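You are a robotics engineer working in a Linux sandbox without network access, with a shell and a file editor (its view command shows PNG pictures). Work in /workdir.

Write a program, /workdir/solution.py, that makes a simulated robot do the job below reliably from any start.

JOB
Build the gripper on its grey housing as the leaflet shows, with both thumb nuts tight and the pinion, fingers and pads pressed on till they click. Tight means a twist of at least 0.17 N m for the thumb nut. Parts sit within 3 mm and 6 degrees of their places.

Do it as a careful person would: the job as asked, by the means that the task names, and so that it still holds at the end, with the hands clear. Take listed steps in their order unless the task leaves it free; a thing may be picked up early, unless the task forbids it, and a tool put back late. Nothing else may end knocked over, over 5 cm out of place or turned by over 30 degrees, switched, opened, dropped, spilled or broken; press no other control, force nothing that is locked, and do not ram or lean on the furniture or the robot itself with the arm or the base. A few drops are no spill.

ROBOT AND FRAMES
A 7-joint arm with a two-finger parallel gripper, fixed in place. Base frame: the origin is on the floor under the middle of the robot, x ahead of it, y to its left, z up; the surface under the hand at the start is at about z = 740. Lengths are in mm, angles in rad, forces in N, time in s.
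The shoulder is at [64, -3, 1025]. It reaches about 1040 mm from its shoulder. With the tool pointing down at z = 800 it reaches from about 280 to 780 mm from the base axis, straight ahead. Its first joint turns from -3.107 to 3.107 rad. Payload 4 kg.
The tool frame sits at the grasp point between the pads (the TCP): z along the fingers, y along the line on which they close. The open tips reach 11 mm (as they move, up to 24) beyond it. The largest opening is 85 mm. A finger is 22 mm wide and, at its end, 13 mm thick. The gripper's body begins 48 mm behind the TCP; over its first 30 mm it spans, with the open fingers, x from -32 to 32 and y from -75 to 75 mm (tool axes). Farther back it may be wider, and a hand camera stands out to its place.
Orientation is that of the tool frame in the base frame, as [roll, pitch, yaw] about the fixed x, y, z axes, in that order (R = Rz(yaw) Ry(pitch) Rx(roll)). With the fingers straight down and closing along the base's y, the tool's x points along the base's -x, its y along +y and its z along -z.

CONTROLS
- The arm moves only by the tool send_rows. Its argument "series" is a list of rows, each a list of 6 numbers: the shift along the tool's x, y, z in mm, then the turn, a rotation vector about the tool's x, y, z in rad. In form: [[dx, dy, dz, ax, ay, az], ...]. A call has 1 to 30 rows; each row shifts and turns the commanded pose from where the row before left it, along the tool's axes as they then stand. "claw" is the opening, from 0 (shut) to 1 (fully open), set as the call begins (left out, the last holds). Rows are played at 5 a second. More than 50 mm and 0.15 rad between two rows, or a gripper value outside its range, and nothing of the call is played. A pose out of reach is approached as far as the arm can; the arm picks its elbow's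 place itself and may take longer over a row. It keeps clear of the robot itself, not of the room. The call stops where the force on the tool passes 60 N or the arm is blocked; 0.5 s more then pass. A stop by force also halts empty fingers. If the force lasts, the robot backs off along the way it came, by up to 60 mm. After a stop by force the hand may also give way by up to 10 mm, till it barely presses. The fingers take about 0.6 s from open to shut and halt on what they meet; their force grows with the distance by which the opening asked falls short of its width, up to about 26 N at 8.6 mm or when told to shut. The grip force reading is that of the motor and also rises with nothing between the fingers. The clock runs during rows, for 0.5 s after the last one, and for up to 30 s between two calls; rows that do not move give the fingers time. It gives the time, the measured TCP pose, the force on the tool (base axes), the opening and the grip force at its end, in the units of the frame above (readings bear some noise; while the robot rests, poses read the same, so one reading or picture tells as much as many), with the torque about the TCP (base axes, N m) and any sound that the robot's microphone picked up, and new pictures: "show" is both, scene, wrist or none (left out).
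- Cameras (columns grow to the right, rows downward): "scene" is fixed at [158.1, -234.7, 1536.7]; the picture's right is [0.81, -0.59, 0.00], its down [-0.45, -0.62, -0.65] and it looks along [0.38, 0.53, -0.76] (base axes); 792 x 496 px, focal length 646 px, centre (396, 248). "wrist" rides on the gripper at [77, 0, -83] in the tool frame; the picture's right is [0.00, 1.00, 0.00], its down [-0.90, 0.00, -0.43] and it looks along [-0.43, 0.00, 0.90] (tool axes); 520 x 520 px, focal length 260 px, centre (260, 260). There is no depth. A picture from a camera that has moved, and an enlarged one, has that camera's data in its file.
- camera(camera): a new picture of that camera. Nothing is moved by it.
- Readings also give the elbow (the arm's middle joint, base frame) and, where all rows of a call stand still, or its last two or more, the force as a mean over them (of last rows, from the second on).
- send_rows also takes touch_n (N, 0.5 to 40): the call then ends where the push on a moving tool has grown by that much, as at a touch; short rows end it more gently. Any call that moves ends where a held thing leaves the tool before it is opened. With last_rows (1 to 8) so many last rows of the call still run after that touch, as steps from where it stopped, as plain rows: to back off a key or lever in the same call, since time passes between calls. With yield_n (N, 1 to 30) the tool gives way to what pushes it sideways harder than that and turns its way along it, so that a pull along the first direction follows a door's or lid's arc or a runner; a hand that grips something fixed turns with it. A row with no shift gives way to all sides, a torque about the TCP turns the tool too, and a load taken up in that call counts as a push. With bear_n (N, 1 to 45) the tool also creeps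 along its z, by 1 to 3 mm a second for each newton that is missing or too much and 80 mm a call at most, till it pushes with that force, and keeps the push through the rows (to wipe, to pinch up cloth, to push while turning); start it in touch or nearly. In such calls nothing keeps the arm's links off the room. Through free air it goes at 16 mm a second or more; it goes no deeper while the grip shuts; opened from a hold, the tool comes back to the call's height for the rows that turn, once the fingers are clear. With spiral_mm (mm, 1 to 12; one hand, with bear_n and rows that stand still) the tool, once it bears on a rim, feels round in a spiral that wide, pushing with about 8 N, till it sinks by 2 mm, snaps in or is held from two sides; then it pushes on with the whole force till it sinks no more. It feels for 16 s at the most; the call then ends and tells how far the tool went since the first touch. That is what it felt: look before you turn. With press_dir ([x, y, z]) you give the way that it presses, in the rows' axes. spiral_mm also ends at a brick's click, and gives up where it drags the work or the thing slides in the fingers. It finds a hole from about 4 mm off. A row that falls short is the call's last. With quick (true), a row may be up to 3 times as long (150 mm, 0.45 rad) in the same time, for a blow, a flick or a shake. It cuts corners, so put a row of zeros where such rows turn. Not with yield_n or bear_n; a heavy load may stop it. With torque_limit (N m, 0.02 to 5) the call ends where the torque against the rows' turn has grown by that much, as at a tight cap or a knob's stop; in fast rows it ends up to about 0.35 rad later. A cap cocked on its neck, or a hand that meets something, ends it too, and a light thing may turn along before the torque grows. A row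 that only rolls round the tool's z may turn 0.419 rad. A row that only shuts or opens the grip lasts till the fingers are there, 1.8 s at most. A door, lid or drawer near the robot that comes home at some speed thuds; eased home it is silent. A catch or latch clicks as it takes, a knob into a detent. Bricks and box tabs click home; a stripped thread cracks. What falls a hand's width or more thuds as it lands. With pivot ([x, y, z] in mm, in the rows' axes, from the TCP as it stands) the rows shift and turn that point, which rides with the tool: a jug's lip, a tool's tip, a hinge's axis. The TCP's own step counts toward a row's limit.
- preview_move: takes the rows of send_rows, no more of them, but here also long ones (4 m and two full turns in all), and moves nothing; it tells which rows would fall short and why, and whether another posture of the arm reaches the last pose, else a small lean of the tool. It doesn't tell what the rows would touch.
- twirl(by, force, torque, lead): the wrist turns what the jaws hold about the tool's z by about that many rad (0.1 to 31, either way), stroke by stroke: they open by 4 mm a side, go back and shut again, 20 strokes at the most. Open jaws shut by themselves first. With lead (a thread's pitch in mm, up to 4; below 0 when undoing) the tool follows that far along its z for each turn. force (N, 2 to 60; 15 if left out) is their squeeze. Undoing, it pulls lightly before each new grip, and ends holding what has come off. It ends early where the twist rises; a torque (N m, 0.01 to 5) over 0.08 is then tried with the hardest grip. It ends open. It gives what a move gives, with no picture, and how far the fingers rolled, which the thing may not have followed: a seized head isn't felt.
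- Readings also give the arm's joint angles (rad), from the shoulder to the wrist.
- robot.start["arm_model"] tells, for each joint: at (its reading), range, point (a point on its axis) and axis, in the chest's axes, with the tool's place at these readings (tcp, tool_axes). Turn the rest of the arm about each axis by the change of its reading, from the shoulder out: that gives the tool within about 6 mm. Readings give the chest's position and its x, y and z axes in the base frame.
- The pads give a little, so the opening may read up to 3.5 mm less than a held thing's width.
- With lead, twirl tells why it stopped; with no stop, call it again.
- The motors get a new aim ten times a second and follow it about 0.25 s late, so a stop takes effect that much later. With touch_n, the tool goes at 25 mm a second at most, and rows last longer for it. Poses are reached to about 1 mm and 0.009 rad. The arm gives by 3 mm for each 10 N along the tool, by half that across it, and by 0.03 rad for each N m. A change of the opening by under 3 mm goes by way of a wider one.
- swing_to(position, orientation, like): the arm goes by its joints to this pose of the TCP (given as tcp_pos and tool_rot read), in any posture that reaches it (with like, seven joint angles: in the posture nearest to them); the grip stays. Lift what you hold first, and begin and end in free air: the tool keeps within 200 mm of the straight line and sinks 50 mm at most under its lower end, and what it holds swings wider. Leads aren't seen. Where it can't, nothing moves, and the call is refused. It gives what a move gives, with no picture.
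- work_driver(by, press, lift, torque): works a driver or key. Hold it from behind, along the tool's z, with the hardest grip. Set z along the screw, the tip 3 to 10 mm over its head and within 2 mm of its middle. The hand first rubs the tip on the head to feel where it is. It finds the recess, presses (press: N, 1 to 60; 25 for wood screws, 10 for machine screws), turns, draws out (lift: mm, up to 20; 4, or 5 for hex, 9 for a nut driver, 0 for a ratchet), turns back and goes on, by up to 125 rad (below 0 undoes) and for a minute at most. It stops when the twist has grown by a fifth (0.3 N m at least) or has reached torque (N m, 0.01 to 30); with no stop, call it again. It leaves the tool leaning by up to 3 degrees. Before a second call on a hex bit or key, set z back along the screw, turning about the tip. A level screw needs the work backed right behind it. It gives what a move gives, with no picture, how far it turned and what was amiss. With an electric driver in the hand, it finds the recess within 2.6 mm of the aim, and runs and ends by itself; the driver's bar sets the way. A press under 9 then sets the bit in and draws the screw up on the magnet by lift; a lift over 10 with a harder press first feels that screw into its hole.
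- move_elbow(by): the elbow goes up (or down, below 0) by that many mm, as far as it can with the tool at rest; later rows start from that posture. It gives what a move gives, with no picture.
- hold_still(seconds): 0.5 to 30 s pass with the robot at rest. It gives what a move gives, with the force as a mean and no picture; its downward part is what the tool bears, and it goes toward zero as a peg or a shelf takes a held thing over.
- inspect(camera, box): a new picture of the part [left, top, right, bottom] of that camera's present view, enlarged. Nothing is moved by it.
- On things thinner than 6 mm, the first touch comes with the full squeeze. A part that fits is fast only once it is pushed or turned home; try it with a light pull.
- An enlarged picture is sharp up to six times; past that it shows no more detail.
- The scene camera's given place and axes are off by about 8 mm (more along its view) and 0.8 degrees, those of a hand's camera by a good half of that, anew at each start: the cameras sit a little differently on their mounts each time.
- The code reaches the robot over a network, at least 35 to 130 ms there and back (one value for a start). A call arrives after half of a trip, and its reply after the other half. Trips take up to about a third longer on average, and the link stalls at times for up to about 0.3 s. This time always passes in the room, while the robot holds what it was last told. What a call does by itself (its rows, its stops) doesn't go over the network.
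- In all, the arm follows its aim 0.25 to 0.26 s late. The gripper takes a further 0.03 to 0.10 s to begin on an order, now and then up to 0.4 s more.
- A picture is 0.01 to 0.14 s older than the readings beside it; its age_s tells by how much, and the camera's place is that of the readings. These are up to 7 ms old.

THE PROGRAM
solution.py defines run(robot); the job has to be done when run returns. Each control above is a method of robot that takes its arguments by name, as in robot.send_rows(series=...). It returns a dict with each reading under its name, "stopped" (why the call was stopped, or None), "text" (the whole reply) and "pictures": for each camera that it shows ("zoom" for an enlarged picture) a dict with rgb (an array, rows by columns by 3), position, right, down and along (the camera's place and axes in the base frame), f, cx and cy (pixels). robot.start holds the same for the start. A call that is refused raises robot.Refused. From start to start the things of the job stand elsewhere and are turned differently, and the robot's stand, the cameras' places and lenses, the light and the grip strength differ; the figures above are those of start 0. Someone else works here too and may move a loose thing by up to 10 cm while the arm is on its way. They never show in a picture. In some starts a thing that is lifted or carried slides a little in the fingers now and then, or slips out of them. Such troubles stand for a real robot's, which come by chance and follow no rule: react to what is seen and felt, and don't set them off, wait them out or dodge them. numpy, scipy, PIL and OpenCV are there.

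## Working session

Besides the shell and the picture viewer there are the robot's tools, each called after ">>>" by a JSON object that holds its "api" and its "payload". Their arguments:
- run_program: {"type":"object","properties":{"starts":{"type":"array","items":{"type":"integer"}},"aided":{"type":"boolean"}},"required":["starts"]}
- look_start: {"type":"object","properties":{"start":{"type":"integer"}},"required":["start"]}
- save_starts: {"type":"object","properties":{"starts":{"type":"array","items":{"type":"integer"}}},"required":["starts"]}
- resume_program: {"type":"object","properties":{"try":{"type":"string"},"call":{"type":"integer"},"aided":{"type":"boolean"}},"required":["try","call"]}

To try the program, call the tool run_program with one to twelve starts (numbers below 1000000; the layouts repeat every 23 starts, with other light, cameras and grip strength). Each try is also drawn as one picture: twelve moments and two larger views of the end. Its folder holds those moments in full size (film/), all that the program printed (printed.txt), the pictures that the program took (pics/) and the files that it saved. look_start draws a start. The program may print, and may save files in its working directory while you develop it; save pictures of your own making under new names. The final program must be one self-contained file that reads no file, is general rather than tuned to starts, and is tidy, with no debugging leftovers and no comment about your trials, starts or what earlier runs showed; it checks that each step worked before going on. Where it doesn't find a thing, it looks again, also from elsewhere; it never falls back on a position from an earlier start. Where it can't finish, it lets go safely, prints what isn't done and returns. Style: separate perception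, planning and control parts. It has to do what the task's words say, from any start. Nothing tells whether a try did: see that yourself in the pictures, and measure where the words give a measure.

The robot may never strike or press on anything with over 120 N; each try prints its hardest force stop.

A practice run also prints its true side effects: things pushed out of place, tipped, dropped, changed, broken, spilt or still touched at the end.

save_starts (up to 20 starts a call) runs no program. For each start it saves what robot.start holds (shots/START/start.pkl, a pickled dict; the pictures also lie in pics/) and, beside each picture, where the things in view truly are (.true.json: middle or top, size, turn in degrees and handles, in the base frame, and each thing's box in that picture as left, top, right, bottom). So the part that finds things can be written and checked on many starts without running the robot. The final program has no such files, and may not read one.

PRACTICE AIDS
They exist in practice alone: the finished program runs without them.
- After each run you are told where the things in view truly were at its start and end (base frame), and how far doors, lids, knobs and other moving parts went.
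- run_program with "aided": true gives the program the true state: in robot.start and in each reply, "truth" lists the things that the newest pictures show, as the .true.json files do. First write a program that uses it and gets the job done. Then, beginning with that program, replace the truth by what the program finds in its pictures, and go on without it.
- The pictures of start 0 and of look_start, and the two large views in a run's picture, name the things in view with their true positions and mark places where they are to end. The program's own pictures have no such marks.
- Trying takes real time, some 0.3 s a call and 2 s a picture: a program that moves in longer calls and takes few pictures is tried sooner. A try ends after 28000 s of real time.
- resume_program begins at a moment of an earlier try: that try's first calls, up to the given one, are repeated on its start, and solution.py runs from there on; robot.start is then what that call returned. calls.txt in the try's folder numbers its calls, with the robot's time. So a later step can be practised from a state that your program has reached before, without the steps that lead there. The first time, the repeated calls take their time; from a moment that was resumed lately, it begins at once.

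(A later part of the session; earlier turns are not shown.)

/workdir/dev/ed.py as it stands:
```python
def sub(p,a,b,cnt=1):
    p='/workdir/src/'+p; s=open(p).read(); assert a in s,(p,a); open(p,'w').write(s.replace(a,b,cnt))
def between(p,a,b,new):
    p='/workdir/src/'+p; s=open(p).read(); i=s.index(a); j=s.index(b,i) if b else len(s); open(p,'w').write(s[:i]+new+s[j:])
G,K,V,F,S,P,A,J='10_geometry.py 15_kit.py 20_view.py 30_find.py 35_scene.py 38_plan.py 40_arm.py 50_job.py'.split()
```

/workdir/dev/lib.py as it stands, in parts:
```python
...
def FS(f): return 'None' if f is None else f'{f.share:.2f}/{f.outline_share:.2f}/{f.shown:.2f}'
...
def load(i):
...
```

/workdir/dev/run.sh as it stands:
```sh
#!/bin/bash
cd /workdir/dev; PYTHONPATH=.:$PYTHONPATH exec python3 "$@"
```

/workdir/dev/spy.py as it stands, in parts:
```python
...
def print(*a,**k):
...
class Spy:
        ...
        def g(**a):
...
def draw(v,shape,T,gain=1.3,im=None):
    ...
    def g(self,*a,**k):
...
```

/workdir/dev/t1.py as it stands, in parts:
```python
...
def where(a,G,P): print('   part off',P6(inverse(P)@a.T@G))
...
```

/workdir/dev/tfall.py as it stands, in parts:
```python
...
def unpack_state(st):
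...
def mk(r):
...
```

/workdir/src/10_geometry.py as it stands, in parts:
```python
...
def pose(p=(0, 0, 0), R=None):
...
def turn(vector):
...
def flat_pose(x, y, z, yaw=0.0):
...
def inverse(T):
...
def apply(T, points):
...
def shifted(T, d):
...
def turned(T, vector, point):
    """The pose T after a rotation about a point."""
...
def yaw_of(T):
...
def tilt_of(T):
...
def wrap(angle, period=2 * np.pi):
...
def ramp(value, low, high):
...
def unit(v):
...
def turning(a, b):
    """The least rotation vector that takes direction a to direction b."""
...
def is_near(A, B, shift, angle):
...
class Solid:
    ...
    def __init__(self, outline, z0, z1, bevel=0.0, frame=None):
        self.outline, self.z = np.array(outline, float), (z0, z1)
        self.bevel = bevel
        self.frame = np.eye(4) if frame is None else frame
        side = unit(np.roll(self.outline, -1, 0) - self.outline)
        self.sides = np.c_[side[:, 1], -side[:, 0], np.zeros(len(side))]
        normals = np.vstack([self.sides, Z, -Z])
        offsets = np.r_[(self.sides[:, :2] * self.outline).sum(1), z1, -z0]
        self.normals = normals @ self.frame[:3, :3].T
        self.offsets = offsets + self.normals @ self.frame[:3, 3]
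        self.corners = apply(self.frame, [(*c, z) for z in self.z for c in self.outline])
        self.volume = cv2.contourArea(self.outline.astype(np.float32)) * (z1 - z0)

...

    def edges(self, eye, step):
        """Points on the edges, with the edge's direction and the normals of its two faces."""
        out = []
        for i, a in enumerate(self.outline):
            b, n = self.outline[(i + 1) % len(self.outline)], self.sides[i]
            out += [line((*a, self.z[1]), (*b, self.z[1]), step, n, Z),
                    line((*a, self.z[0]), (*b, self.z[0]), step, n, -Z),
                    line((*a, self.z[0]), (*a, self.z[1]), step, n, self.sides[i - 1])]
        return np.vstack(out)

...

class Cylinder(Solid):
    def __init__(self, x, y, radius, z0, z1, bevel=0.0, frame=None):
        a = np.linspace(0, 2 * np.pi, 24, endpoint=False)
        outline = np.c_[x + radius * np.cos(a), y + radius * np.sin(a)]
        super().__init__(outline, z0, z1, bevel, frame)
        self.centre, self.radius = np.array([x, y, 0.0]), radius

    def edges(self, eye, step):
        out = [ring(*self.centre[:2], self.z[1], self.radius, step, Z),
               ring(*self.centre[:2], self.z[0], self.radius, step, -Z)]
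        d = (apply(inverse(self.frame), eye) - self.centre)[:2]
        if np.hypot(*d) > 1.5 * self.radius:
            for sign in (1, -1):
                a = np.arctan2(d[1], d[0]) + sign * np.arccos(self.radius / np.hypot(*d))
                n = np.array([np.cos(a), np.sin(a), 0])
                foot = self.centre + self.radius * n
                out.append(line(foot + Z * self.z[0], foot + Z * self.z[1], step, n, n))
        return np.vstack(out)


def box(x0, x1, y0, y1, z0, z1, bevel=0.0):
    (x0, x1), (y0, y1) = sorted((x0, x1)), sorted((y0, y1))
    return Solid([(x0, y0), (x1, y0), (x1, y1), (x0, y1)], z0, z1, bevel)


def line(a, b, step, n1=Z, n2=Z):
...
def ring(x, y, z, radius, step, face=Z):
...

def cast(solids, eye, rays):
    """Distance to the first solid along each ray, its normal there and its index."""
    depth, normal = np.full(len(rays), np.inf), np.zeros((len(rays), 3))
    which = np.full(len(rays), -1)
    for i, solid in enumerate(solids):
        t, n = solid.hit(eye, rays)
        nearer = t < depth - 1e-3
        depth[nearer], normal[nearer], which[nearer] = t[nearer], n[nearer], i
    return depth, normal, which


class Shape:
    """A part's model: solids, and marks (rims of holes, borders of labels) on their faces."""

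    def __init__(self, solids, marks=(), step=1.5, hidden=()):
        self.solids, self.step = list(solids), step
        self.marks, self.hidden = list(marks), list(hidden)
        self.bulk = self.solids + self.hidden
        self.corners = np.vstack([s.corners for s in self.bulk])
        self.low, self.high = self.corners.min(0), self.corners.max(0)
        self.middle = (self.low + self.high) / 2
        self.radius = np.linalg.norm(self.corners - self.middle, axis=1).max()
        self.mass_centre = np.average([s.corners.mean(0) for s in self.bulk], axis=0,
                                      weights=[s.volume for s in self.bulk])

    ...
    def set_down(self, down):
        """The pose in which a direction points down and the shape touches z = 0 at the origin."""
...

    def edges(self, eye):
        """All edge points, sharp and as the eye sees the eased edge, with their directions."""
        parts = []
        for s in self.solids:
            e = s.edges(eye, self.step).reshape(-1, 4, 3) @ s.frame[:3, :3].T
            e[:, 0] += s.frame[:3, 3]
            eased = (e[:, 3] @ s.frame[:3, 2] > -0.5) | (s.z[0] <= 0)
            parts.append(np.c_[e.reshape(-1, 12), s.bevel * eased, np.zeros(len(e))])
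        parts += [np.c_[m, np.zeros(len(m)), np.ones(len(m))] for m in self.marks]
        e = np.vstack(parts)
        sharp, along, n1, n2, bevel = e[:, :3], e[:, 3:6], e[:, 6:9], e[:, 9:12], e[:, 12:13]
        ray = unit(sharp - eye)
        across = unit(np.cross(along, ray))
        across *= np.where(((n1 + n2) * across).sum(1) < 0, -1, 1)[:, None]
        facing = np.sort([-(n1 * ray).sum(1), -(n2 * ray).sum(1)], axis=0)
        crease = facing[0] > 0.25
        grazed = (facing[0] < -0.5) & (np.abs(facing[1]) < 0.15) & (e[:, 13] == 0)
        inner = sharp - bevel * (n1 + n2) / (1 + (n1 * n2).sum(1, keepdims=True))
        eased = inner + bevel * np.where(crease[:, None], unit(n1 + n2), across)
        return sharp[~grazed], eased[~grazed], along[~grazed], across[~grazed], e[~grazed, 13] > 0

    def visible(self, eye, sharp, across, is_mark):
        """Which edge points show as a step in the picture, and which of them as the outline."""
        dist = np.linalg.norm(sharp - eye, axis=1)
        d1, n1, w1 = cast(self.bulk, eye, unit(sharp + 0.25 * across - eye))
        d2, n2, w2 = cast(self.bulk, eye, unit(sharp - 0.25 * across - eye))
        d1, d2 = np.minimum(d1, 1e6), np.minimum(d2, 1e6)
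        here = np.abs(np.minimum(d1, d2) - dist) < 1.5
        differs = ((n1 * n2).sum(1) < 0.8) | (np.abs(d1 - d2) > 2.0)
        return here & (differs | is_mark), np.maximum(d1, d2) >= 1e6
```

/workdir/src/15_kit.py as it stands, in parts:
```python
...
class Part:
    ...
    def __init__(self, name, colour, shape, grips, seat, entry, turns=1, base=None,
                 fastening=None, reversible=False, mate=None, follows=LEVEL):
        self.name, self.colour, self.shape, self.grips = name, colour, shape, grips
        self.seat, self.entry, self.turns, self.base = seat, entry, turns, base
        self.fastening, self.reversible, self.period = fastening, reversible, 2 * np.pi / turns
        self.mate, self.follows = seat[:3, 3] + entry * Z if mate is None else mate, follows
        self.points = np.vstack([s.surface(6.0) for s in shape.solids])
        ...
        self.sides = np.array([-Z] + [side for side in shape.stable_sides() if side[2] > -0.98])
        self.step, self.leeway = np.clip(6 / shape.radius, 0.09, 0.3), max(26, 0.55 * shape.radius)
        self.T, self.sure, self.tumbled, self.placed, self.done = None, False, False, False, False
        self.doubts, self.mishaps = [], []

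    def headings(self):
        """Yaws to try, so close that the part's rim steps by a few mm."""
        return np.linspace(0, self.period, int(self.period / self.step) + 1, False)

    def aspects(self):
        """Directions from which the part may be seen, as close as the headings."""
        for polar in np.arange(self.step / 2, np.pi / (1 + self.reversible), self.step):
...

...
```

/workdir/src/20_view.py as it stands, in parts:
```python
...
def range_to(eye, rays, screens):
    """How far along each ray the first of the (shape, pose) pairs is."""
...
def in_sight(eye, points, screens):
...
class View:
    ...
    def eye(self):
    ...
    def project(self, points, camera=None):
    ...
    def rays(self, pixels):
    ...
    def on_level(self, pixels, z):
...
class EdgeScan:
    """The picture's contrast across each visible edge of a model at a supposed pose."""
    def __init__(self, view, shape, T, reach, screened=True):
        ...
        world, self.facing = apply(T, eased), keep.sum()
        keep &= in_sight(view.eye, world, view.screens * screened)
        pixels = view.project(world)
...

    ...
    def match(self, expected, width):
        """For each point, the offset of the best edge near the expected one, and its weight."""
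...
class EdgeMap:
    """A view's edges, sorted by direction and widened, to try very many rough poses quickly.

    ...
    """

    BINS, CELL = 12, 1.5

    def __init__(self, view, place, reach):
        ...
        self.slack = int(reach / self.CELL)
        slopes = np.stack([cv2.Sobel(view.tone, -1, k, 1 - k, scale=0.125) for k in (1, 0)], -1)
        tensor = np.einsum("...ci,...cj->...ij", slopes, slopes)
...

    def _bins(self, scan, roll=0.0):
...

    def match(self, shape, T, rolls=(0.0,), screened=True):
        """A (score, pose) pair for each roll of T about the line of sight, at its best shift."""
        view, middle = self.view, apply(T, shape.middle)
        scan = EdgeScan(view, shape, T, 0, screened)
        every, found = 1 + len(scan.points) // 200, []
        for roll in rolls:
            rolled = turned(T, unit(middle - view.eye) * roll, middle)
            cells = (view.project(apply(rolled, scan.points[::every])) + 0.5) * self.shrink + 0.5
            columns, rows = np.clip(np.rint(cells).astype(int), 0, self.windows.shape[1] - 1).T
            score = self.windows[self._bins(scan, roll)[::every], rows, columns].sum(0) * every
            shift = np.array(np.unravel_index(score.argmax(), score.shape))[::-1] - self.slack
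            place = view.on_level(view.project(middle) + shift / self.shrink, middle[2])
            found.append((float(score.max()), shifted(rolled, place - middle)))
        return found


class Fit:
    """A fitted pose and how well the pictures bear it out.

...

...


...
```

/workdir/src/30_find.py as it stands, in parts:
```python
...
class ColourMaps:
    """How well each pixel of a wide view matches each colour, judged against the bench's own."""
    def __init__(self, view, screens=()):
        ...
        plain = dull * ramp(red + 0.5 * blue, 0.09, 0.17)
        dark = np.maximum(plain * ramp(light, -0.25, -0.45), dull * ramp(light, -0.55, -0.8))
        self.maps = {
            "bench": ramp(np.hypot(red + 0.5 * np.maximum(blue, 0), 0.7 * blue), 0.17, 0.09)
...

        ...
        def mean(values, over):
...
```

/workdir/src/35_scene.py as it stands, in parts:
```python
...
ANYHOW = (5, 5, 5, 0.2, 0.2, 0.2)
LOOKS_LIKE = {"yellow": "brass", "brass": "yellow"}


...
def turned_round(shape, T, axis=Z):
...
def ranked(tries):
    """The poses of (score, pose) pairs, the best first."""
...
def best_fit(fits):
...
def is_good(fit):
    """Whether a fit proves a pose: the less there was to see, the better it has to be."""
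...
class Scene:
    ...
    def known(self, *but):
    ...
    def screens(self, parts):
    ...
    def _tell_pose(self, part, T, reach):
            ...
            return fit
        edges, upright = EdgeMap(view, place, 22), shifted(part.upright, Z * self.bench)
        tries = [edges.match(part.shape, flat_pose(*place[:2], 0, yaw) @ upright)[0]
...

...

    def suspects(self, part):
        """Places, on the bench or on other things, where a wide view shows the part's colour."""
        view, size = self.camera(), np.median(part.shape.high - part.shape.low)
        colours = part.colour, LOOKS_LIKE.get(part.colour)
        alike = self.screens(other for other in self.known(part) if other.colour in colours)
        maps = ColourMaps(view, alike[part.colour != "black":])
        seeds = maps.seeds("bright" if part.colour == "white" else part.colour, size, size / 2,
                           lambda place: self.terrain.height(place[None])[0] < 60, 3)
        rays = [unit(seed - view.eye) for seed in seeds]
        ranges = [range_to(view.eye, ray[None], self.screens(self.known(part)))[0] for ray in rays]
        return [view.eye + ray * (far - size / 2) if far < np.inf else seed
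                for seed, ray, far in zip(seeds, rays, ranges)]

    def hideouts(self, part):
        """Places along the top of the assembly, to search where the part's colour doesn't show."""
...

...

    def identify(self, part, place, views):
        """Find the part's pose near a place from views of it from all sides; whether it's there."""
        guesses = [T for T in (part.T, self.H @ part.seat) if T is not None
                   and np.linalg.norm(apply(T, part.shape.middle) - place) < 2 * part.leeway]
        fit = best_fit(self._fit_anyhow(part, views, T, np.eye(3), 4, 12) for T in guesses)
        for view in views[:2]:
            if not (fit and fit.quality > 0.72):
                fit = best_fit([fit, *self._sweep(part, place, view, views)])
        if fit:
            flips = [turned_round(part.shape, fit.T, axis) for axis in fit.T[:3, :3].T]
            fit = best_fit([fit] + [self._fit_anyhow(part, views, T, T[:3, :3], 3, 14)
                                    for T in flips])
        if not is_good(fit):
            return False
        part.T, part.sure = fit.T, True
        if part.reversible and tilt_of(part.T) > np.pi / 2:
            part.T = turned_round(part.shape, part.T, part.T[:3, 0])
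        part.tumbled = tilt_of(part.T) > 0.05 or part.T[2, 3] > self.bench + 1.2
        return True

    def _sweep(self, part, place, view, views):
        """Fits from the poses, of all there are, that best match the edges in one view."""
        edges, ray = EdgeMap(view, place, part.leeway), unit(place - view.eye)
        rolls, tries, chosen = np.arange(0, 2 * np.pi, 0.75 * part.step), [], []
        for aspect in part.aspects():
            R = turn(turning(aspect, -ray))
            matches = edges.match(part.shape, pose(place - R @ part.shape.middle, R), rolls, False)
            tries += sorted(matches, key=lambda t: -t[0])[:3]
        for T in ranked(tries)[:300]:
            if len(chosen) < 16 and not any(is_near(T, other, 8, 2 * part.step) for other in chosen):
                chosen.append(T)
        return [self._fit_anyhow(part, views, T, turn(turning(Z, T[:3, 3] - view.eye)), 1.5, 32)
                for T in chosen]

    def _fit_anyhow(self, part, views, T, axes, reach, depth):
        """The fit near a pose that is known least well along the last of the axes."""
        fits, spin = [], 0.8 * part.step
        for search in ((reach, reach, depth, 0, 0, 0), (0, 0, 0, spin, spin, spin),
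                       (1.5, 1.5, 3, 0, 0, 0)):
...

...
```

```bash
cd /workdir/dev; cat > /tmp/e.py <<'EOF'
from ed import *
between(G,'    def edges(self, eye, step):\n        """Points on the edges','class Cylinder','''    def edges(self, step):
        """Points on the edges, with the edge's direction and the normals of its two faces."""
        out = []
        for i, a in enumerate(self.outline):
            b, n = self.outline[(i + 1) % len(self.outline)], self.sides[i]
            out += [line((*a, self.z[1]), (*b, self.z[1]), step, n, Z),
                    line((*a, self.z[0]), (*b, self.z[0]), step, n, -Z),
                    line((*a, self.z[0]), (*a, self.z[1]), step, n, self.sides[i - 1])]
        return [self.edge_table(e) for e in out]

    def contours(self, eye, step):
        """Like the edges: the lines along which an eye's rays graze a curved face."""
        return []

    def edge_table(self, edge):
        """An edge in the shape's frame, with columns for its bevel and for being a mark."""
        e = edge.reshape(-1, 4, 3) @ self.frame[:3, :3].T
        e[:, 0] += self.frame[:3, 3]
        eased = (edge[:, 11] > -0.5) | (self.z[0] <= 0)
        return np.column_stack([e.reshape(-1, 12), self.bevel * eased, np.zeros(len(e))])

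    def hit(self, eye, rays):
        """Where the rays enter the solid (inf if they miss it), and the normal there."""
        slope = self.normals @ rays.T
        room = self.offsets - self.normals @ eye
        t = room[:, None] / np.where(np.abs(slope) < 1e-9, 1e-9, slope)
        entry = np.where(slope <= -1e-9, t, -np.inf)
        near, far = entry.max(0), np.where(slope > -1e-9, t, np.inf).min(0)
        return np.where((near < far) & (near > 0), near, np.inf), self.normals[entry.argmax(0)]


''')
between(G,'    def edges(self, eye, step):\n        out = [ring','def box(','''    def edges(self, step):
        return [self.edge_table(ring(*self.centre[:2], z, self.radius, step, face))
                for z, face in zip(self.z, (-Z, Z))]

    def contours(self, eye, step):
        d, out = (apply(inverse(self.frame), eye) - self.centre)[:2], []
        for sign in (1, -1) if np.hypot(*d) > 1.5 * self.radius else ():
            a = np.arctan2(d[1], d[0]) + sign * np.arccos(self.radius / np.hypot(*d))
            n = np.array([np.cos(a), np.sin(a), 0])
            foot = self.centre + self.radius * n
            out.append(self.edge_table(line(foot + Z * self.z[0], foot + Z * self.z[1], step, n, n)))
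        return out


''')
sub(G,'''        self.volume = cv2''','''        self.middle = self.corners.mean(0)
        self.reach = np.linalg.norm(self.corners - self.middle, axis=1).max()
        self.volume = cv2''')
between(G,'def cast(','class Shape','''def cast(solids, eye, rays):
    """Distance to the first solid along each ray, and its normal there."""
    depth, normal = np.full(len(rays), np.inf), np.zeros((len(rays), 3))
    for solid in solids:
        way = solid.middle - eye
        close = np.flatnonzero(way @ way - (rays @ way) ** 2 < solid.reach ** 2)
        if len(close):
            t, n = solid.hit(eye, rays[close])
            nearer = t < depth[close] - 1e-3
            depth[close[nearer]], normal[close[nearer]] = t[nearer], n[nearer]
    return depth, normal


''')
sub(G,'''        self.marks, self.hidden = list(marks), list(hidden)
        self.bulk = self.solids + self.hidden
''','''        self.marks, self.bulk = list(marks), self.solids + list(hidden)
''')
sub(G,'[s.corners.mean(0) for s in self.bulk]','[s.middle for s in self.bulk]')
between(G,'    def edges(self, eye):','        sharp, along, n1','''    @functools.cached_property
    def _fixed_edges(self):
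        marks = [np.c_[m, np.zeros(len(m)), np.ones(len(m))] for m in self.marks]
        return np.vstack([e for s in self.solids for e in s.edges(self.step)] + marks)

    def edges(self, eye):
        """All edge points, sharp and as the eye sees the eased edge, with their directions."""
        e = np.vstack([self._fixed_edges]
                      + [e for s in self.solids for e in s.contours(eye, self.step)])
''')
sub(G,'d1, n1, w1 =','d1, n1 =')
sub(G,'d2, n2, w2 =','d2, n2 =')
EOF
./run.sh /tmp/e.py;  ./run.sh /tmp/t.py | cut -c1-150 | tail -36
```

```text
         4449778 function calls in 47.393 seconds

   Ordered by: cumulative time
   List reduced from 245 to 28 due to restriction <28>

   ncalls  tottime  percall  cumtime  percall filename:lineno(function)
        1    0.000    0.000   47.393   47.393 {built-in method builtins.exec}
        1    0.000    0.000   47.393   47.393 <string>:1(<module>)
        1    0.000    0.000   47.393   47.393 /workdir/src/35_scene.py:209(identify)
       19    0.003    0.000   45.993    2.421 /workdir/src/35_scene.py:243(_fit_anyhow)
       51    0.139    0.003   45.851    0.899 /workdir/src/20_view.py:215(fit_pose)
      290    0.132    0.000   40.975    0.141 /workdir/src/20_view.py:228(scan_at)
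        1    0.002    0.002   39.876   39.876 /workdir/src/35_scene.py:229(_sweep)
     1188    0.291    0.000   39.706    0.033 /workdir/src/20_view.py:66(__init__)
     5890    6.064    0.001   18.705    0.003 /workdir/src/10_geometry.py:207(cast)
     1188    0.087    0.000   13.097    0.011 /workdir/src/20_view.py:23(in_sight)
     1188    0.453    0.000   12.788    0.011 /workdir/src/20_view.py:12(range_to)
     1188    0.259    0.000   11.161    0.009 /workdir/src/10_geometry.py:282(visible)
    52536    8.242    0.000   10.956    0.000 /workdir/src/10_geometry.py:158(hit)
     1160    3.307    0.003    9.799    0.008 /workdir/src/20_view.py:85(_measure)
   173952    4.691    0.000    4.691    0.000 {method 'reduce' of 'numpy.ufunc' objects}
     1188    0.997    0.001    4.301    0.004 /workdir/src/10_geometry.py:267(edges)
     3480    0.039    0.000    4.049    0.001 /workdir/src/20_view.py:57(sample)
     3480    3.765    0.001    3.765    0.001 {remap}
     1297    0.272    0.000    3.730    0.003 {built-in method builtins.sum}
      430    0.014    0.000    3.458    0.008 /workdir/src/20_view.py:243(<genexpr>)
      344    2.079    0.006    3.443    0.010 /workdir/src/20_view.py:101(score)
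     2363    0.314    0.000    1.882    0.001 /workdir/src/10_geometry.py:179(contours)
    54906    1.461    0.000    1.461    0.000 {method 'argmax' of 'numpy.ndarray' objects}
     5616    0.267    0.000    1.227    0.000 /workdir/src/10_geometry.py:194(line)
```

```bash
cd /workdir/dev; cat > /tmp/e.py <<'EOF'
from ed import *
sub(V,'keep &= in_sight(view.eye, world, view.screens * screened)','keep[keep] = in_sight(view.eye, world[keep], view.screens * screened)')
between(V,'    BINS, CELL = 12, 1.5','        slopes = np.stack','''    BINS = 12

    def __init__(self, view, place, reach, cell):
        self.view, self.slack = view, int(reach / cell)
        self.shrink = np.linalg.norm(place - view.eye) / view.f / cell
''')
between(V,'    def match(self, shape, T, rolls','class Fit','''    def match(self, shape, T, rolls=(0.0,), screened=True):
        """A (score, pose) pair for each roll of T about the line of sight, at its best shift."""
        view, middle = self.view, apply(T, shape.middle)
        scan = EdgeScan(view, shape, T, 0, screened)
        every, ray, found = 1 + len(scan.points) // 160, unit(middle - view.eye), []
        pixel, width = view.project(middle), self.windows.shape[-1]
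        for roll in rolls:
            rolled = turned(T, ray * roll, middle)
            cells = (view.project(apply(rolled, scan.points[::every])) + 0.5) * self.shrink + 0.5
            columns, rows = np.clip(np.rint(cells).astype(int), 0, self.windows.shape[1] - 1).T
            score = self.windows[self._bins(scan, roll)[::every], rows, columns].sum(0) * every
            shift = np.array(divmod(score.argmax(), width))[::-1] - self.slack
            place = view.on_level(pixel + shift / self.shrink, middle[2])
            found.append((float(score.max()), shifted(rolled, place - middle)))
        return found


''')
sub(S,'EdgeMap(view, place, 22)','EdgeMap(view, place, 22, 1.5)')
sub(K,'''        self.step, self.leeway = np.clip(6 / shape.radius, 0.09, 0.3), max(26, 0.55 * shape.radius)
''','''        self.leeway, self.grain = max(28, 0.75 * shape.radius), max(1.5, shape.radius / 22)
        self.step = min(4 * self.grain / shape.radius, 0.3)
''')
between(K,'    def headings(self):','    def aspects','''    def headings(self):
        """Yaws to try, so close that the part's rim steps by a few mm."""
        step = np.clip(6 / self.shape.radius, 0.09, 0.3)
        return np.linspace(0, self.period, int(self.period / step) + 1, False)

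''')
sub(K,'"""Directions from which the part may be seen, as close as the headings."""','"""Directions from which the part may be seen, a step apart."""')
between(S,'    def identify(','    def _fit_anyhow','''    def identify(self, part, place, views):
        """Find the part's pose near a place from views of it from all sides; whether it's there."""
        guesses = [(T, np.eye(3), 4, 12) for T in (part.T, self.H @ part.seat) if T is not None
                   and np.linalg.norm(apply(T, part.shape.middle) - place) < 2 * part.leeway]
        sweeps = (guess for view in views[:2] for guess in self._sweep(part, place, view))
        fit = None
        for i, guess in enumerate(itertools.chain(guesses, sweeps)):
            fit = best_fit([fit, self._fit_anyhow(part, views, *guess)])
            if i + 1 >= len(guesses) and is_good(fit) and fit.quality > 0.72:
                break
        if fit:
            flips = [turned_round(part.shape, fit.T, axis) for axis in fit.T[:3, :3].T]
            fit = best_fit([fit] + [self._fit_anyhow(part, views, T, T[:3, :3], 3, 14)
                                    for T in flips])
        if is_good(fit):
            self._adopt(part, fit.T)
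        return is_good(fit)

    def _adopt(self, part, T):
        if part.reversible and tilt_of(T) > np.pi / 2:
            T = turned_round(part.shape, T, T[:3, 0])
        part.sure, part.tumbled = True, tilt_of(T) > 0.06 or T[2, 3] > self.bench + 1.5
        part.T = T if part.tumbled else flat_pose(*T[:2, 3], self.bench, yaw_of(T))

    def _sweep(self, part, place, view):
        """Guesses to fit from: the poses, of all there are, that best match a view's edges."""
        edges, ray = EdgeMap(view, place, part.leeway, part.grain), unit(place - view.eye)
        rolls, tries, chosen = np.arange(0, 2 * np.pi, 0.75 * part.step), [], []
        for aspect in part.aspects():
            R = turn(turning(aspect, -ray))
            matches = edges.match(part.shape, pose(place - R @ part.shape.middle, R), rolls, False)
            tries += sorted(matches, key=lambda t: -t[0])[:3]
        for T in ranked(tries)[:300]:
            if len(chosen) < 16 and not any(is_near(T, other, 8, 2 * part.step) for other in chosen):
                chosen.append(T)
        return [(T, turn(turning(Z, ray)), part.grain, 32) for T in chosen]

''')
EOF
./run.sh /tmp/e.py; f=(/workdir/runs/026*/drop*); (NOSEAT=1 ./run.sh tfall.py ${f[0]} ${f[1]} ${f[2]} ${f[5]} > /tmp/a.txt 2>&1; cp ../pics/a.png ../pics/b.png ) & NOSEAT=1 ./run.sh tfall.py ${f[3]} ${f[4]} > /tmp/b.txt 2>&1; wait; cat /tmp/a.txt /tmp/b.txt
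```

```text
  suspects [[2.0, 0.0, -4.0], [-14.0, 136.0, -4.0], [30.0, 283.0, -2.0]]
  suspects [[-269.0, 165.0, -4.0], [20.0, 284.0, 0.0], [-0.0, 28.0, -4.0]]
  suspects [[-3.0, 6.0, -4.0], [-43.0, -25.0, -4.0], [-12.0, 128.0, -4.0]]
/workdir/runs/026_start0/drop0069.pkl.gz servo True 27s ('0.63/0.90/0.99', array([ 0.1, -0.5,  0.3]), 0, 0, np.False_)
  suspects [[-112.0, -369.0, -61.0], [1.0, 4.0, 14.0], [35.0, 33.0, -56.0]]
  suspects [[-4.0, 4.0, 13.0], [-36.0, -26.0, -57.0], [-244.0, -224.0, -61.0]]
  suspects [[2.0, -6.0, 13.0], [-27.0, -36.0, -57.0], [283.0, 80.0, -61.0]]
/workdir/runs/026_start1/drop0133.pkl.gz pinion True 50s ('0.89/0.92/0.97', array([ 0.2, -0. ,  0.3]), 0, 0, np.True_)
  suspects [[-59.0, -5.0, 9.0], [-313.0, -320.0, 9.0], [-25.0, -18.0, 9.0]]
  suspects [[-50.0, -3.0, 9.0], [-33.0, -11.0, 9.0], [-206.0, -418.0, 9.0]]
  suspects [[-350.0, -276.0, 9.0], [-40.0, -11.0, 9.0], [-659.0, 27.0, 9.0]]
/workdir/runs/026_start11/drop0084.pkl.gz servo True 39s ('0.81/0.81/0.97', array([ 0.3,  0.3, -1.5]), 89, 89, np.True_)
  suspects [[9.0, -69.0, 23.0], [10.0, 71.0, 24.0], [-341.0, 202.0, -50.0]]
  suspects [[-343.0, -386.0, -50.0], [-5.0, -63.0, 20.0], [5.0, 77.0, 24.0]]
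  suspects [[1.0, 62.0, 21.0], [9.0, -77.0, 24.0], [-7.0, -77.0, 24.0]]
/workdir/runs/026_start4/drop0204.pkl.gz cover False 46s False
  suspects [[-35.0, -11.0, 10.0], [20.0, 33.0, 10.0]]
  suspects [[-35.0, -9.0, 10.0]]
  suspects [[19.0, 32.0, 10.0], [-27.0, -28.0, 10.0], [-38.0, -9.0, 10.0]]
/workdir/runs/026_start13/drop0122.pkl.gz blue rack True 90s ('0.65/0.77/0.97', array([ 0.6, -0.4,  2. ]), 133, 133, np.True_)
  suspects [[-6.0, 38.0, 2.0], [-9.0, -33.0, 1.0], [-15.0, 11.0, -37.0]]
  suspects [[-11.0, -30.0, 1.0], [-9.0, 38.0, 2.0]]
  suspects [[4.0, 39.0, 0.0], [-9.0, -39.0, 1.0]]
/workdir/runs/026_start3/drop0143.pkl.gz red rack True 100s ('0.75/0.80/0.77', array([-0.5,  0.4,  2.2]), 1, 0, np.True_)
```

```bash
cd /workdir/dev; cat > /tmp/t.py <<'EOF'
import sys; sys.argv=['x']
from tfall import *
a=cv2.imread('/workdir/pics/a.png')
d=pickle.load(gzip.open('/workdir/runs/026_start4/drop0204.pkl.gz')); sc,pl=unpack_state(d['state']); part=sc.parts[d['k']]; c=np.array(d['truth']['centre'],float); part.tumbled=True
views=[mk(r) for r in d['close']][:4]
for v in views: v.screens+=sc.screens(sc.known(part))
T0=sc.H@part.seat
f=sc._fit_anyhow(part,views,T0,np.eye(3),4,12); print(FS(f))
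for v in views[:2]:
    G=sc._sweep(part,c+(8,-6,10),v); print([(np.round(apply(g[0],part.shape.middle)-c).tolist(),round(np.degrees(tilt_of(g[0]))),round(np.degrees(wrap(yaw_of(g[0])-yaw_of(T0),np.pi)))) for g in G])
b=np.hstack([cv2.resize(draw(v,part.shape,T0),(300,300),interpolation=cv2.INTER_AREA) for v in views])[...,::-1]
cv2.imwrite('/workdir/pics/c.png',np.vstack([a,b]))
EOF
./run.sh /tmp/t.py
```

```text
0.79/0.79/0.93
[([32.0, -19.0, 10.0], 76, -31), ([23.0, -26.0, 10.0], 66, -30), ([35.0, -3.0, 10.0], 80, 1), ([18.0, -3.0, 10.0], 67, -32), ([33.0, -11.0, 10.0], 80, 1), ([5.0, -40.0, 10.0], 68, 8), ([18.0, -19.0, 10.0], 66, -27), ([18.0, 12.0, 10.0], 55, 23), ([4.0, -20.0, 10.0], 80, -28), ([35.0, 24.0, 10.0], 91, 3), ([43.0, -1.0, 10.0], 80, 9), ([32.0, -4.0, 10.0], 76, -6), ([33.0, 4.0, 10.0], 76, -6), ([31.0, -31.0, 10.0], 76, 8), ([41.0, 10.0, 10.0], 90, 12), ([35.0, -7.0, 10.0], 86, -23)]
[([44.0, -22.0, 10.0], 89, 0), ([47.0, -0.0, 10.0], 90, 22), ([44.0, 32.0, 10.0], 89, 2), ([46.0, -13.0, 10.0], 90, 9), ([43.0, 20.0, 10.0], 88, -4), ([-1.0, -32.0, 10.0], 93, -30), ([53.0, -7.0, 10.0], 90, 28), ([42.0, -32.0, 10.0], 89, -4), ([37.0, -11.0, 10.0], 80, 1), ([45.0, 8.0, 10.0], 85, -14), ([37.0, 43.0, 10.0], 90, 9), ([36.0, -25.0, 10.0], 79, -6), ([29.0, -32.0, 10.0], 68, -16), ([34.0, -35.0, 10.0], 87, -13), ([49.0, 25.0, 10.0], 90, 26), ([52.0, -3.0, 10.0], 98, -22)]
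```

View /workdir/pics/c.png

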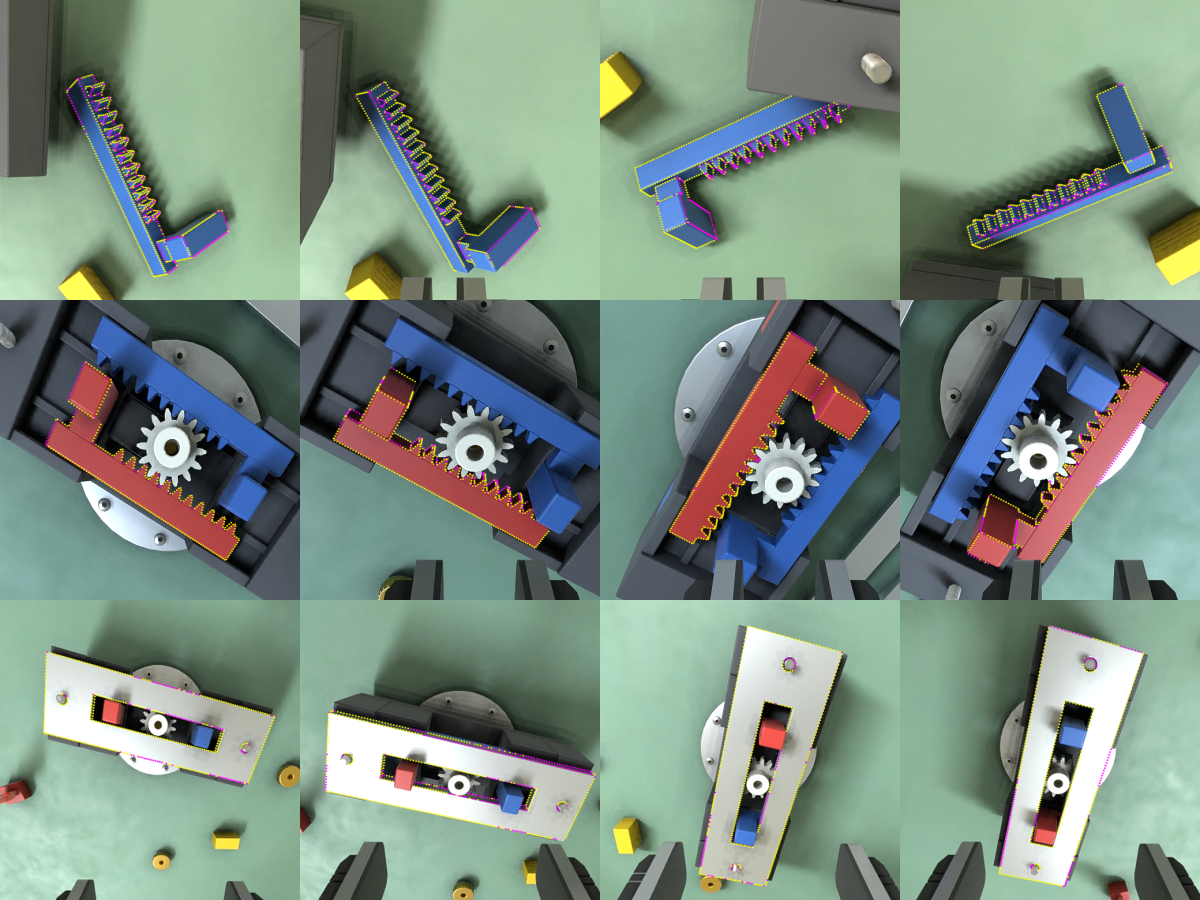

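```bash
cd /workdir/dev; f=(/workdir/runs/026*/drop*); ./run.sh tfall.py ${f[4]} | tail -1; cat > /tmp/t.py <<'EOF'
import sys; sys.argv=['x']
from tfall import *
for g in ('026_start3/drop0143','026_start13/drop0122'):
    d=pickle.load(gzip.open(f'/workdir/runs/{g}.pkl.gz')); sc,pl=unpack_state(d['state']); part=sc.parts[d['k']]; print(d['truth'],sc.bench)
    if d['k']==2:
        T=part.shape.set_down(part.sides[4]); print(apply(T,part.shape.middle),apply(T,part.shape.corners)[:,2].max())
EOF
./run.sh /tmp/t.py; grep -h "onseat.*rack" ../runs/02[56]*/log.txt ../runs/024*/printed.txt 2>/dev/null| cut -c1-110 | head
```

```text
/workdir/runs/026_start3/drop0143.pkl.gz red rack True 6s ('0.75/0.80/0.77', array([-0.5,  0.4,  2.2]), 1, 0, np.True_)
{'name': 'toothed rack', 'centre': [512.0, 270.0, 821.0], 'size': [100.0, 36.0, 34.0], 'yaw': -90.0, 'tilt': 0, 'foot_top_z': [804.0, 838.0]} 741.0999184061335
{'name': 'toothed rack', 'centre': [498.0, 73.0, 748.0], 'size': [100.0, 36.0, 34.0], 'yaw': 35.0, 'tilt': 133, 'foot_top_z': [724.0, 773.0]} 740.9028191922001
[0.         0.         8.87891145] 33.57542235209121
  onseat blue rack 0.81/0.82/0.78 views=2 off [-0.28, 0.59, 1.06] [0.1, 0.1, -0.3] d024_seat_blue_rack
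  onseat blue rack 0.74/0.72/0.78 views=2 off [-0.32, -0.25, 1.2] [-0.1, -0.0, 0.0] d024_seat_blue_rack
  onseat blue rack 0.90/0.89/0.80 views=2 off [0.3, -0.15, 0.43] [0.1, -0.1, 0.0] d035_seat_blue_rack
  onseat red rack 0.84/0.91/0.80 views=2 off [0.57, 0.12, 0.08] [-0.1, -0.1, -0.1] d043_seat_red_rack
  onseat blue rack 0.92/0.93/0.76 views=2 off [0.25, 0.67, 0.96] [-0.0, 0.0, -0.1] d035_seat_blue_rack
  onseat red rack 0.84/0.90/0.75 views=2 off [0.38, -0.33, 1.24] [-0.1, -0.0, -0.0] d043_seat_red_rack
  onseat blue rack 0.78/0.89/0.15 views=2 off [-0.17, 0.78, 1.04] [0.0, -0.0, -0.2] d056_seat_blue_rack
  onseat red rack 0.95/0.96/0.21 views=2 off [0.14, -0.56, 0.97] [-0.1, -0.0, -0.2] d061_seat_red_rack
  onseat blue rack 0.82/0.86/0.79 views=2 off [0.37, 0.34, 1.15] [-0.1, 0.1, -0.4] d028_seat_blue_rack
  onseat red rack 0.86/0.94/0.78 views=2 off [-0.79, 0.39, 0.81] [-0.1, -0.1, -0.1] d036_seat_red_rack
```

```bash
cd /workdir/dev; cat > /tmp/t.py <<'EOF'
import sys; sys.argv=['x']
from tfall import *
d=pickle.load(gzip.open(f'/workdir/runs/026_start11/drop0084.pkl.gz')); sc,pl=unpack_state(d['state']); part=sc.parts[d['k']]; c=np.array(d['truth']['centre'],float)
rows=[]
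for w in d['wide']:
    v=mk(w); m=ColourMaps(v,sc.screens(sc.known(part)))
    im=v.rgb.copy(); cv2.circle(im,tuple(np.rint(v.project(c)).astype(int).tolist()),30,(255,0,255),1)
    rows.append(np.vstack([im,(np.dstack([m.maps['black'],(1-m.maps['bench'])*.5,m.maps['bright']])*m.open[...,None]*255).astype(np.uint8)]))
cv2.imwrite('/workdir/pics/c.png',np.hstack(rows)[...,::-1])
EOF
./run.sh /tmp/t.py
```

```text
(no output)
```

View /workdir/pics/c.png

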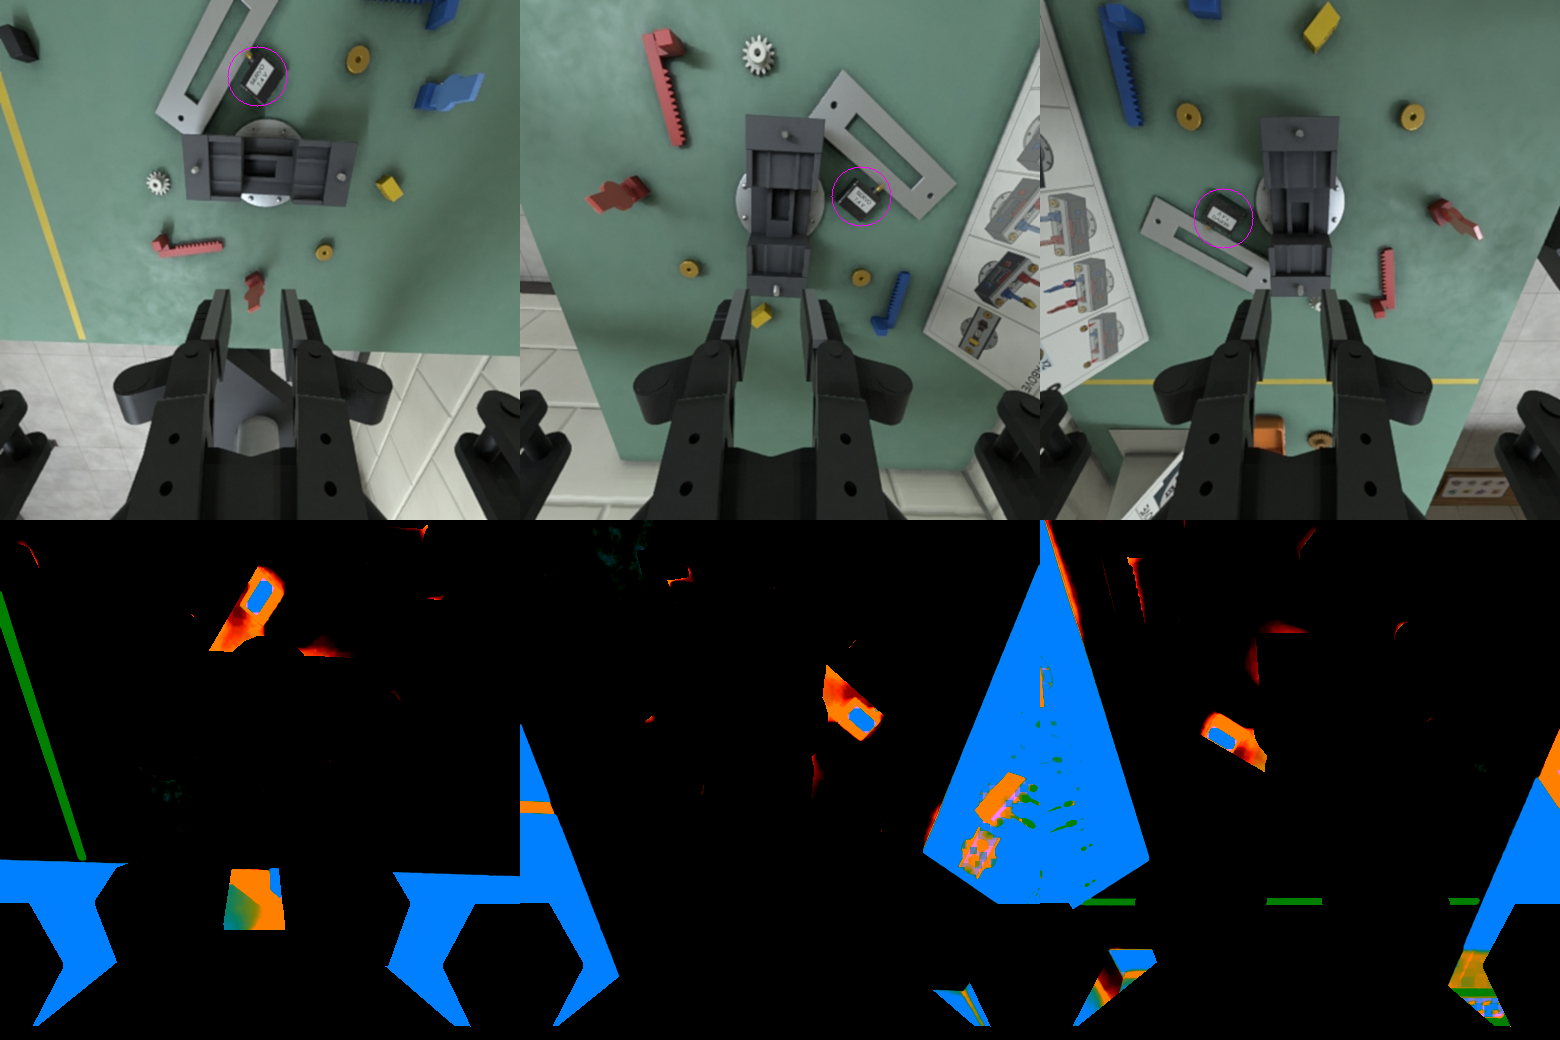

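```bash
cd /workdir/dev; cat > /tmp/t.py <<'EOF'
import sys; sys.argv=['x']
from tfall import *
rows=[]
for g in ('026_start11/drop0084','026_start0/drop0069'):
  d=pickle.load(gzip.open(f'/workdir/runs/{g}.pkl.gz')); sc,pl=unpack_state(d['state']); part=sc.parts[d['k']]; c=np.array(d['truth']['centre'],float)
  for w in d['wide']:
    v=mk(w); x,y=np.rint(v.project(c)).astype(int)
    log = np.log(cv2.GaussianBlur(v.rgb.astype(np.float32), (0, 0), 0.7) + 6)
    tint = np.dstack([log[..., 0] - log[..., 1], log[..., 2] - log[..., 1], log.mean(2)])
    green = (tint[..., 0] + tint[..., 1] < -0.2) & (tint[..., :2].max(2) < 0.1) & (tint[..., 1] > -0.6) & (v.rgb[..., 1] > 60)
    red, blue, light = np.moveaxis(tint - np.median(tint[green],axis=0).astype(np.float32), 2, 0)
    dull = ramp(red, 0.55, 0.42) * ramp(blue, -0.16, -0.06) * ramp(blue - red, 0.3, 0.15)
    plain = dull * ramp(red + 0.5 * blue, 0.09, 0.17)
    cut=lambda a:cv2.resize(cv2.getRectSubPix(a,(160,160),(float(x),float(y))),(240,240))
    g3=lambda a:np.dstack([cut((np.clip(a,0,1)*255).astype(np.uint8))]*3)
    rows.append(np.vstack([cut(v.rgb),g3(plain*ramp(light,-.25,-.45)),g3(-light/2),g3((red+.5*blue)*2)]))
cv2.imwrite('/workdir/pics/c.png',np.hstack(rows)[...,::-1])
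EOF
./run.sh /tmp/t.py
```

```text
(no output)
```

View /workdir/pics/c.png

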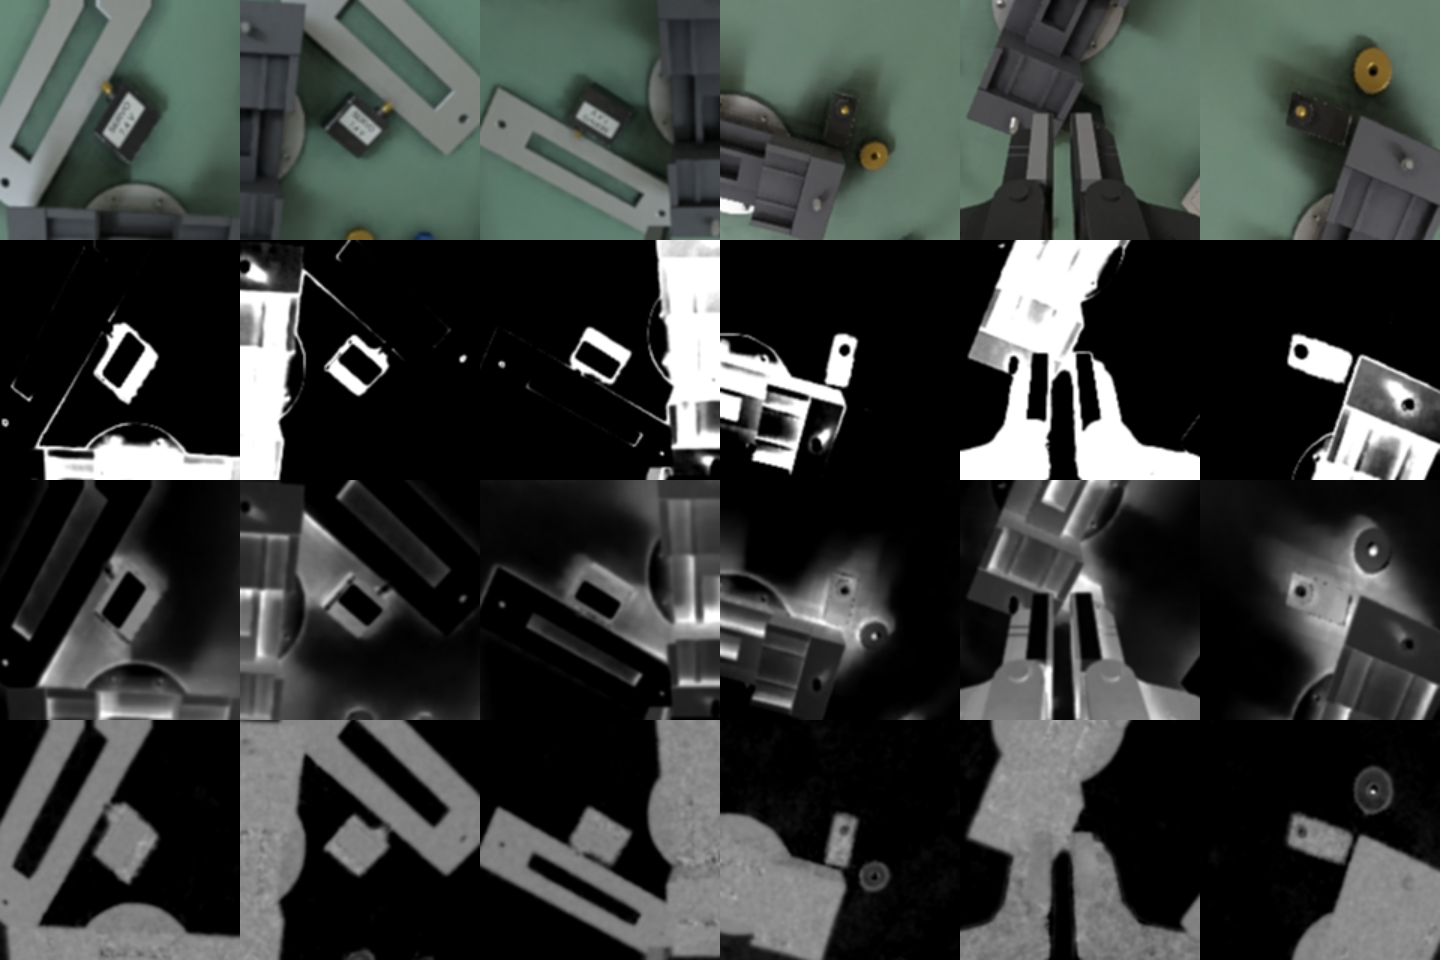

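```bash
cd /workdir/dev; cat > /tmp/e.py <<'EOF'
from ed import *
sub(F,'''        dark = np.maximum(plain * ramp(light, -0.25, -0.45), dull * ramp(light, -0.55, -0.8))
''','''        jet = plain * ramp(light, -0.25, -0.45)
        dark = np.maximum(jet, dull * ramp(light, -0.55, -0.8))
''')
sub(F,'''            "grey":''','''            "jet": jet,
            "grey":''')
sub(S,'''LOOKS_LIKE = {"yellow": "brass", "brass": "yellow"}''','''LOOKS_LIKE = {"yellow": "brass", "brass": "yellow"}
STRICTLY = {"white": "bright", "black": "jet"}''')
between(S,'    def suspects(','    def hideouts','''    def suspects(self, part):
        """Places, on the bench or on other things, where a wide view shows the part's colour."""
        view, height = self.camera(), min(part.shape.high - part.shape.low) / 2
        colours = part.colour, LOOKS_LIKE.get(part.colour)
        alike = self.screens(other for other in self.known(part) if other.colour in colours)
        maps = ColourMaps(view, alike[part.colour != "black":])
        seeds = maps.seeds(STRICTLY.get(part.colour, part.colour), 1.6 * part.shape.radius, height,
                           lambda place: self.terrain.height(place[None])[0] < 60, 2)
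        rays = [unit(seed - view.eye) for seed in seeds]
        ranges = [range_to(view.eye, ray[None], self.screens(self.known(part)))[0] for ray in rays]
        return [view.eye + ray * (far - height) if far < np.inf else seed
                for seed, ray, far in zip(seeds, rays, ranges)]

''')
sub(K,'max(28, 0.75 * shape.radius), max','np.clip(shape.radius, 28, 55), max')
sub(S,'T[2, 3] > self.bench + 1.5','T[2, 3] > self.bench + 2.5')
EOF
./run.sh /tmp/e.py; sed -i 's/    views=\[mk(r) for r in d\[.close.\]\]; views/    if "SUS" in __import__("os").environ: print(f,part.name); continue\n&/' tfall.py; SUS=1 ./run.sh tfall.py /workdir/runs/026*/drop* 2>&1 | head -24
```

```text
  suspects [[-4.0, -2.0, -14.0], [30.0, 291.0, -9.0]]
  suspects [[24.0, 292.0, -8.0], [-274.0, 168.0, -14.0]]
  suspects [[-1.0, -2.0, -14.0]]
/workdir/runs/026_start0/drop0069.pkl.gz servo
  suspects [[-115.0, -376.0, -68.0], [35.0, 33.0, -63.0]]
  suspects [[-3.0, 4.0, 7.0], [-36.0, -27.0, -63.0]]
  suspects [[1.0, -4.0, 7.0], [-28.0, -35.0, -63.0]]
/workdir/runs/026_start1/drop0133.pkl.gz pinion
  suspects [[1.0, -16.0, -1.0], [-235.0, -67.0, -1.0]]
  suspects [[3.0, -13.0, -1.0], [-236.0, -69.0, -1.0]]
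  suspects [[-361.0, -281.0, -1.0], [3.0, -10.0, -1.0]]
/workdir/runs/026_start11/drop0084.pkl.gz servo
  suspects [[-21.0, -1.0, 9.0]]
  suspects [[-30.0, -7.0, 9.0]]
  suspects [[-30.0, -10.0, 9.0]]
/workdir/runs/026_start13/drop0122.pkl.gz blue rack
  suspects [[-5.0, 32.0, 1.0]]
  suspects [[-3.0, 26.0, -23.0]]
  suspects [[-2.0, 28.0, 2.0]]
/workdir/runs/026_start3/drop0143.pkl.gz red rack
  suspects [[-1.0, 62.0, -11.0], [-2.0, -59.0, -11.0]]
  suspects [[-4.0, 59.0, -11.0]]
  suspects [[-2.0, -61.0, -11.0], [-2.0, 30.0, 18.0]]
/workdir/runs/026_start4/drop0204.pkl.gz cover
```

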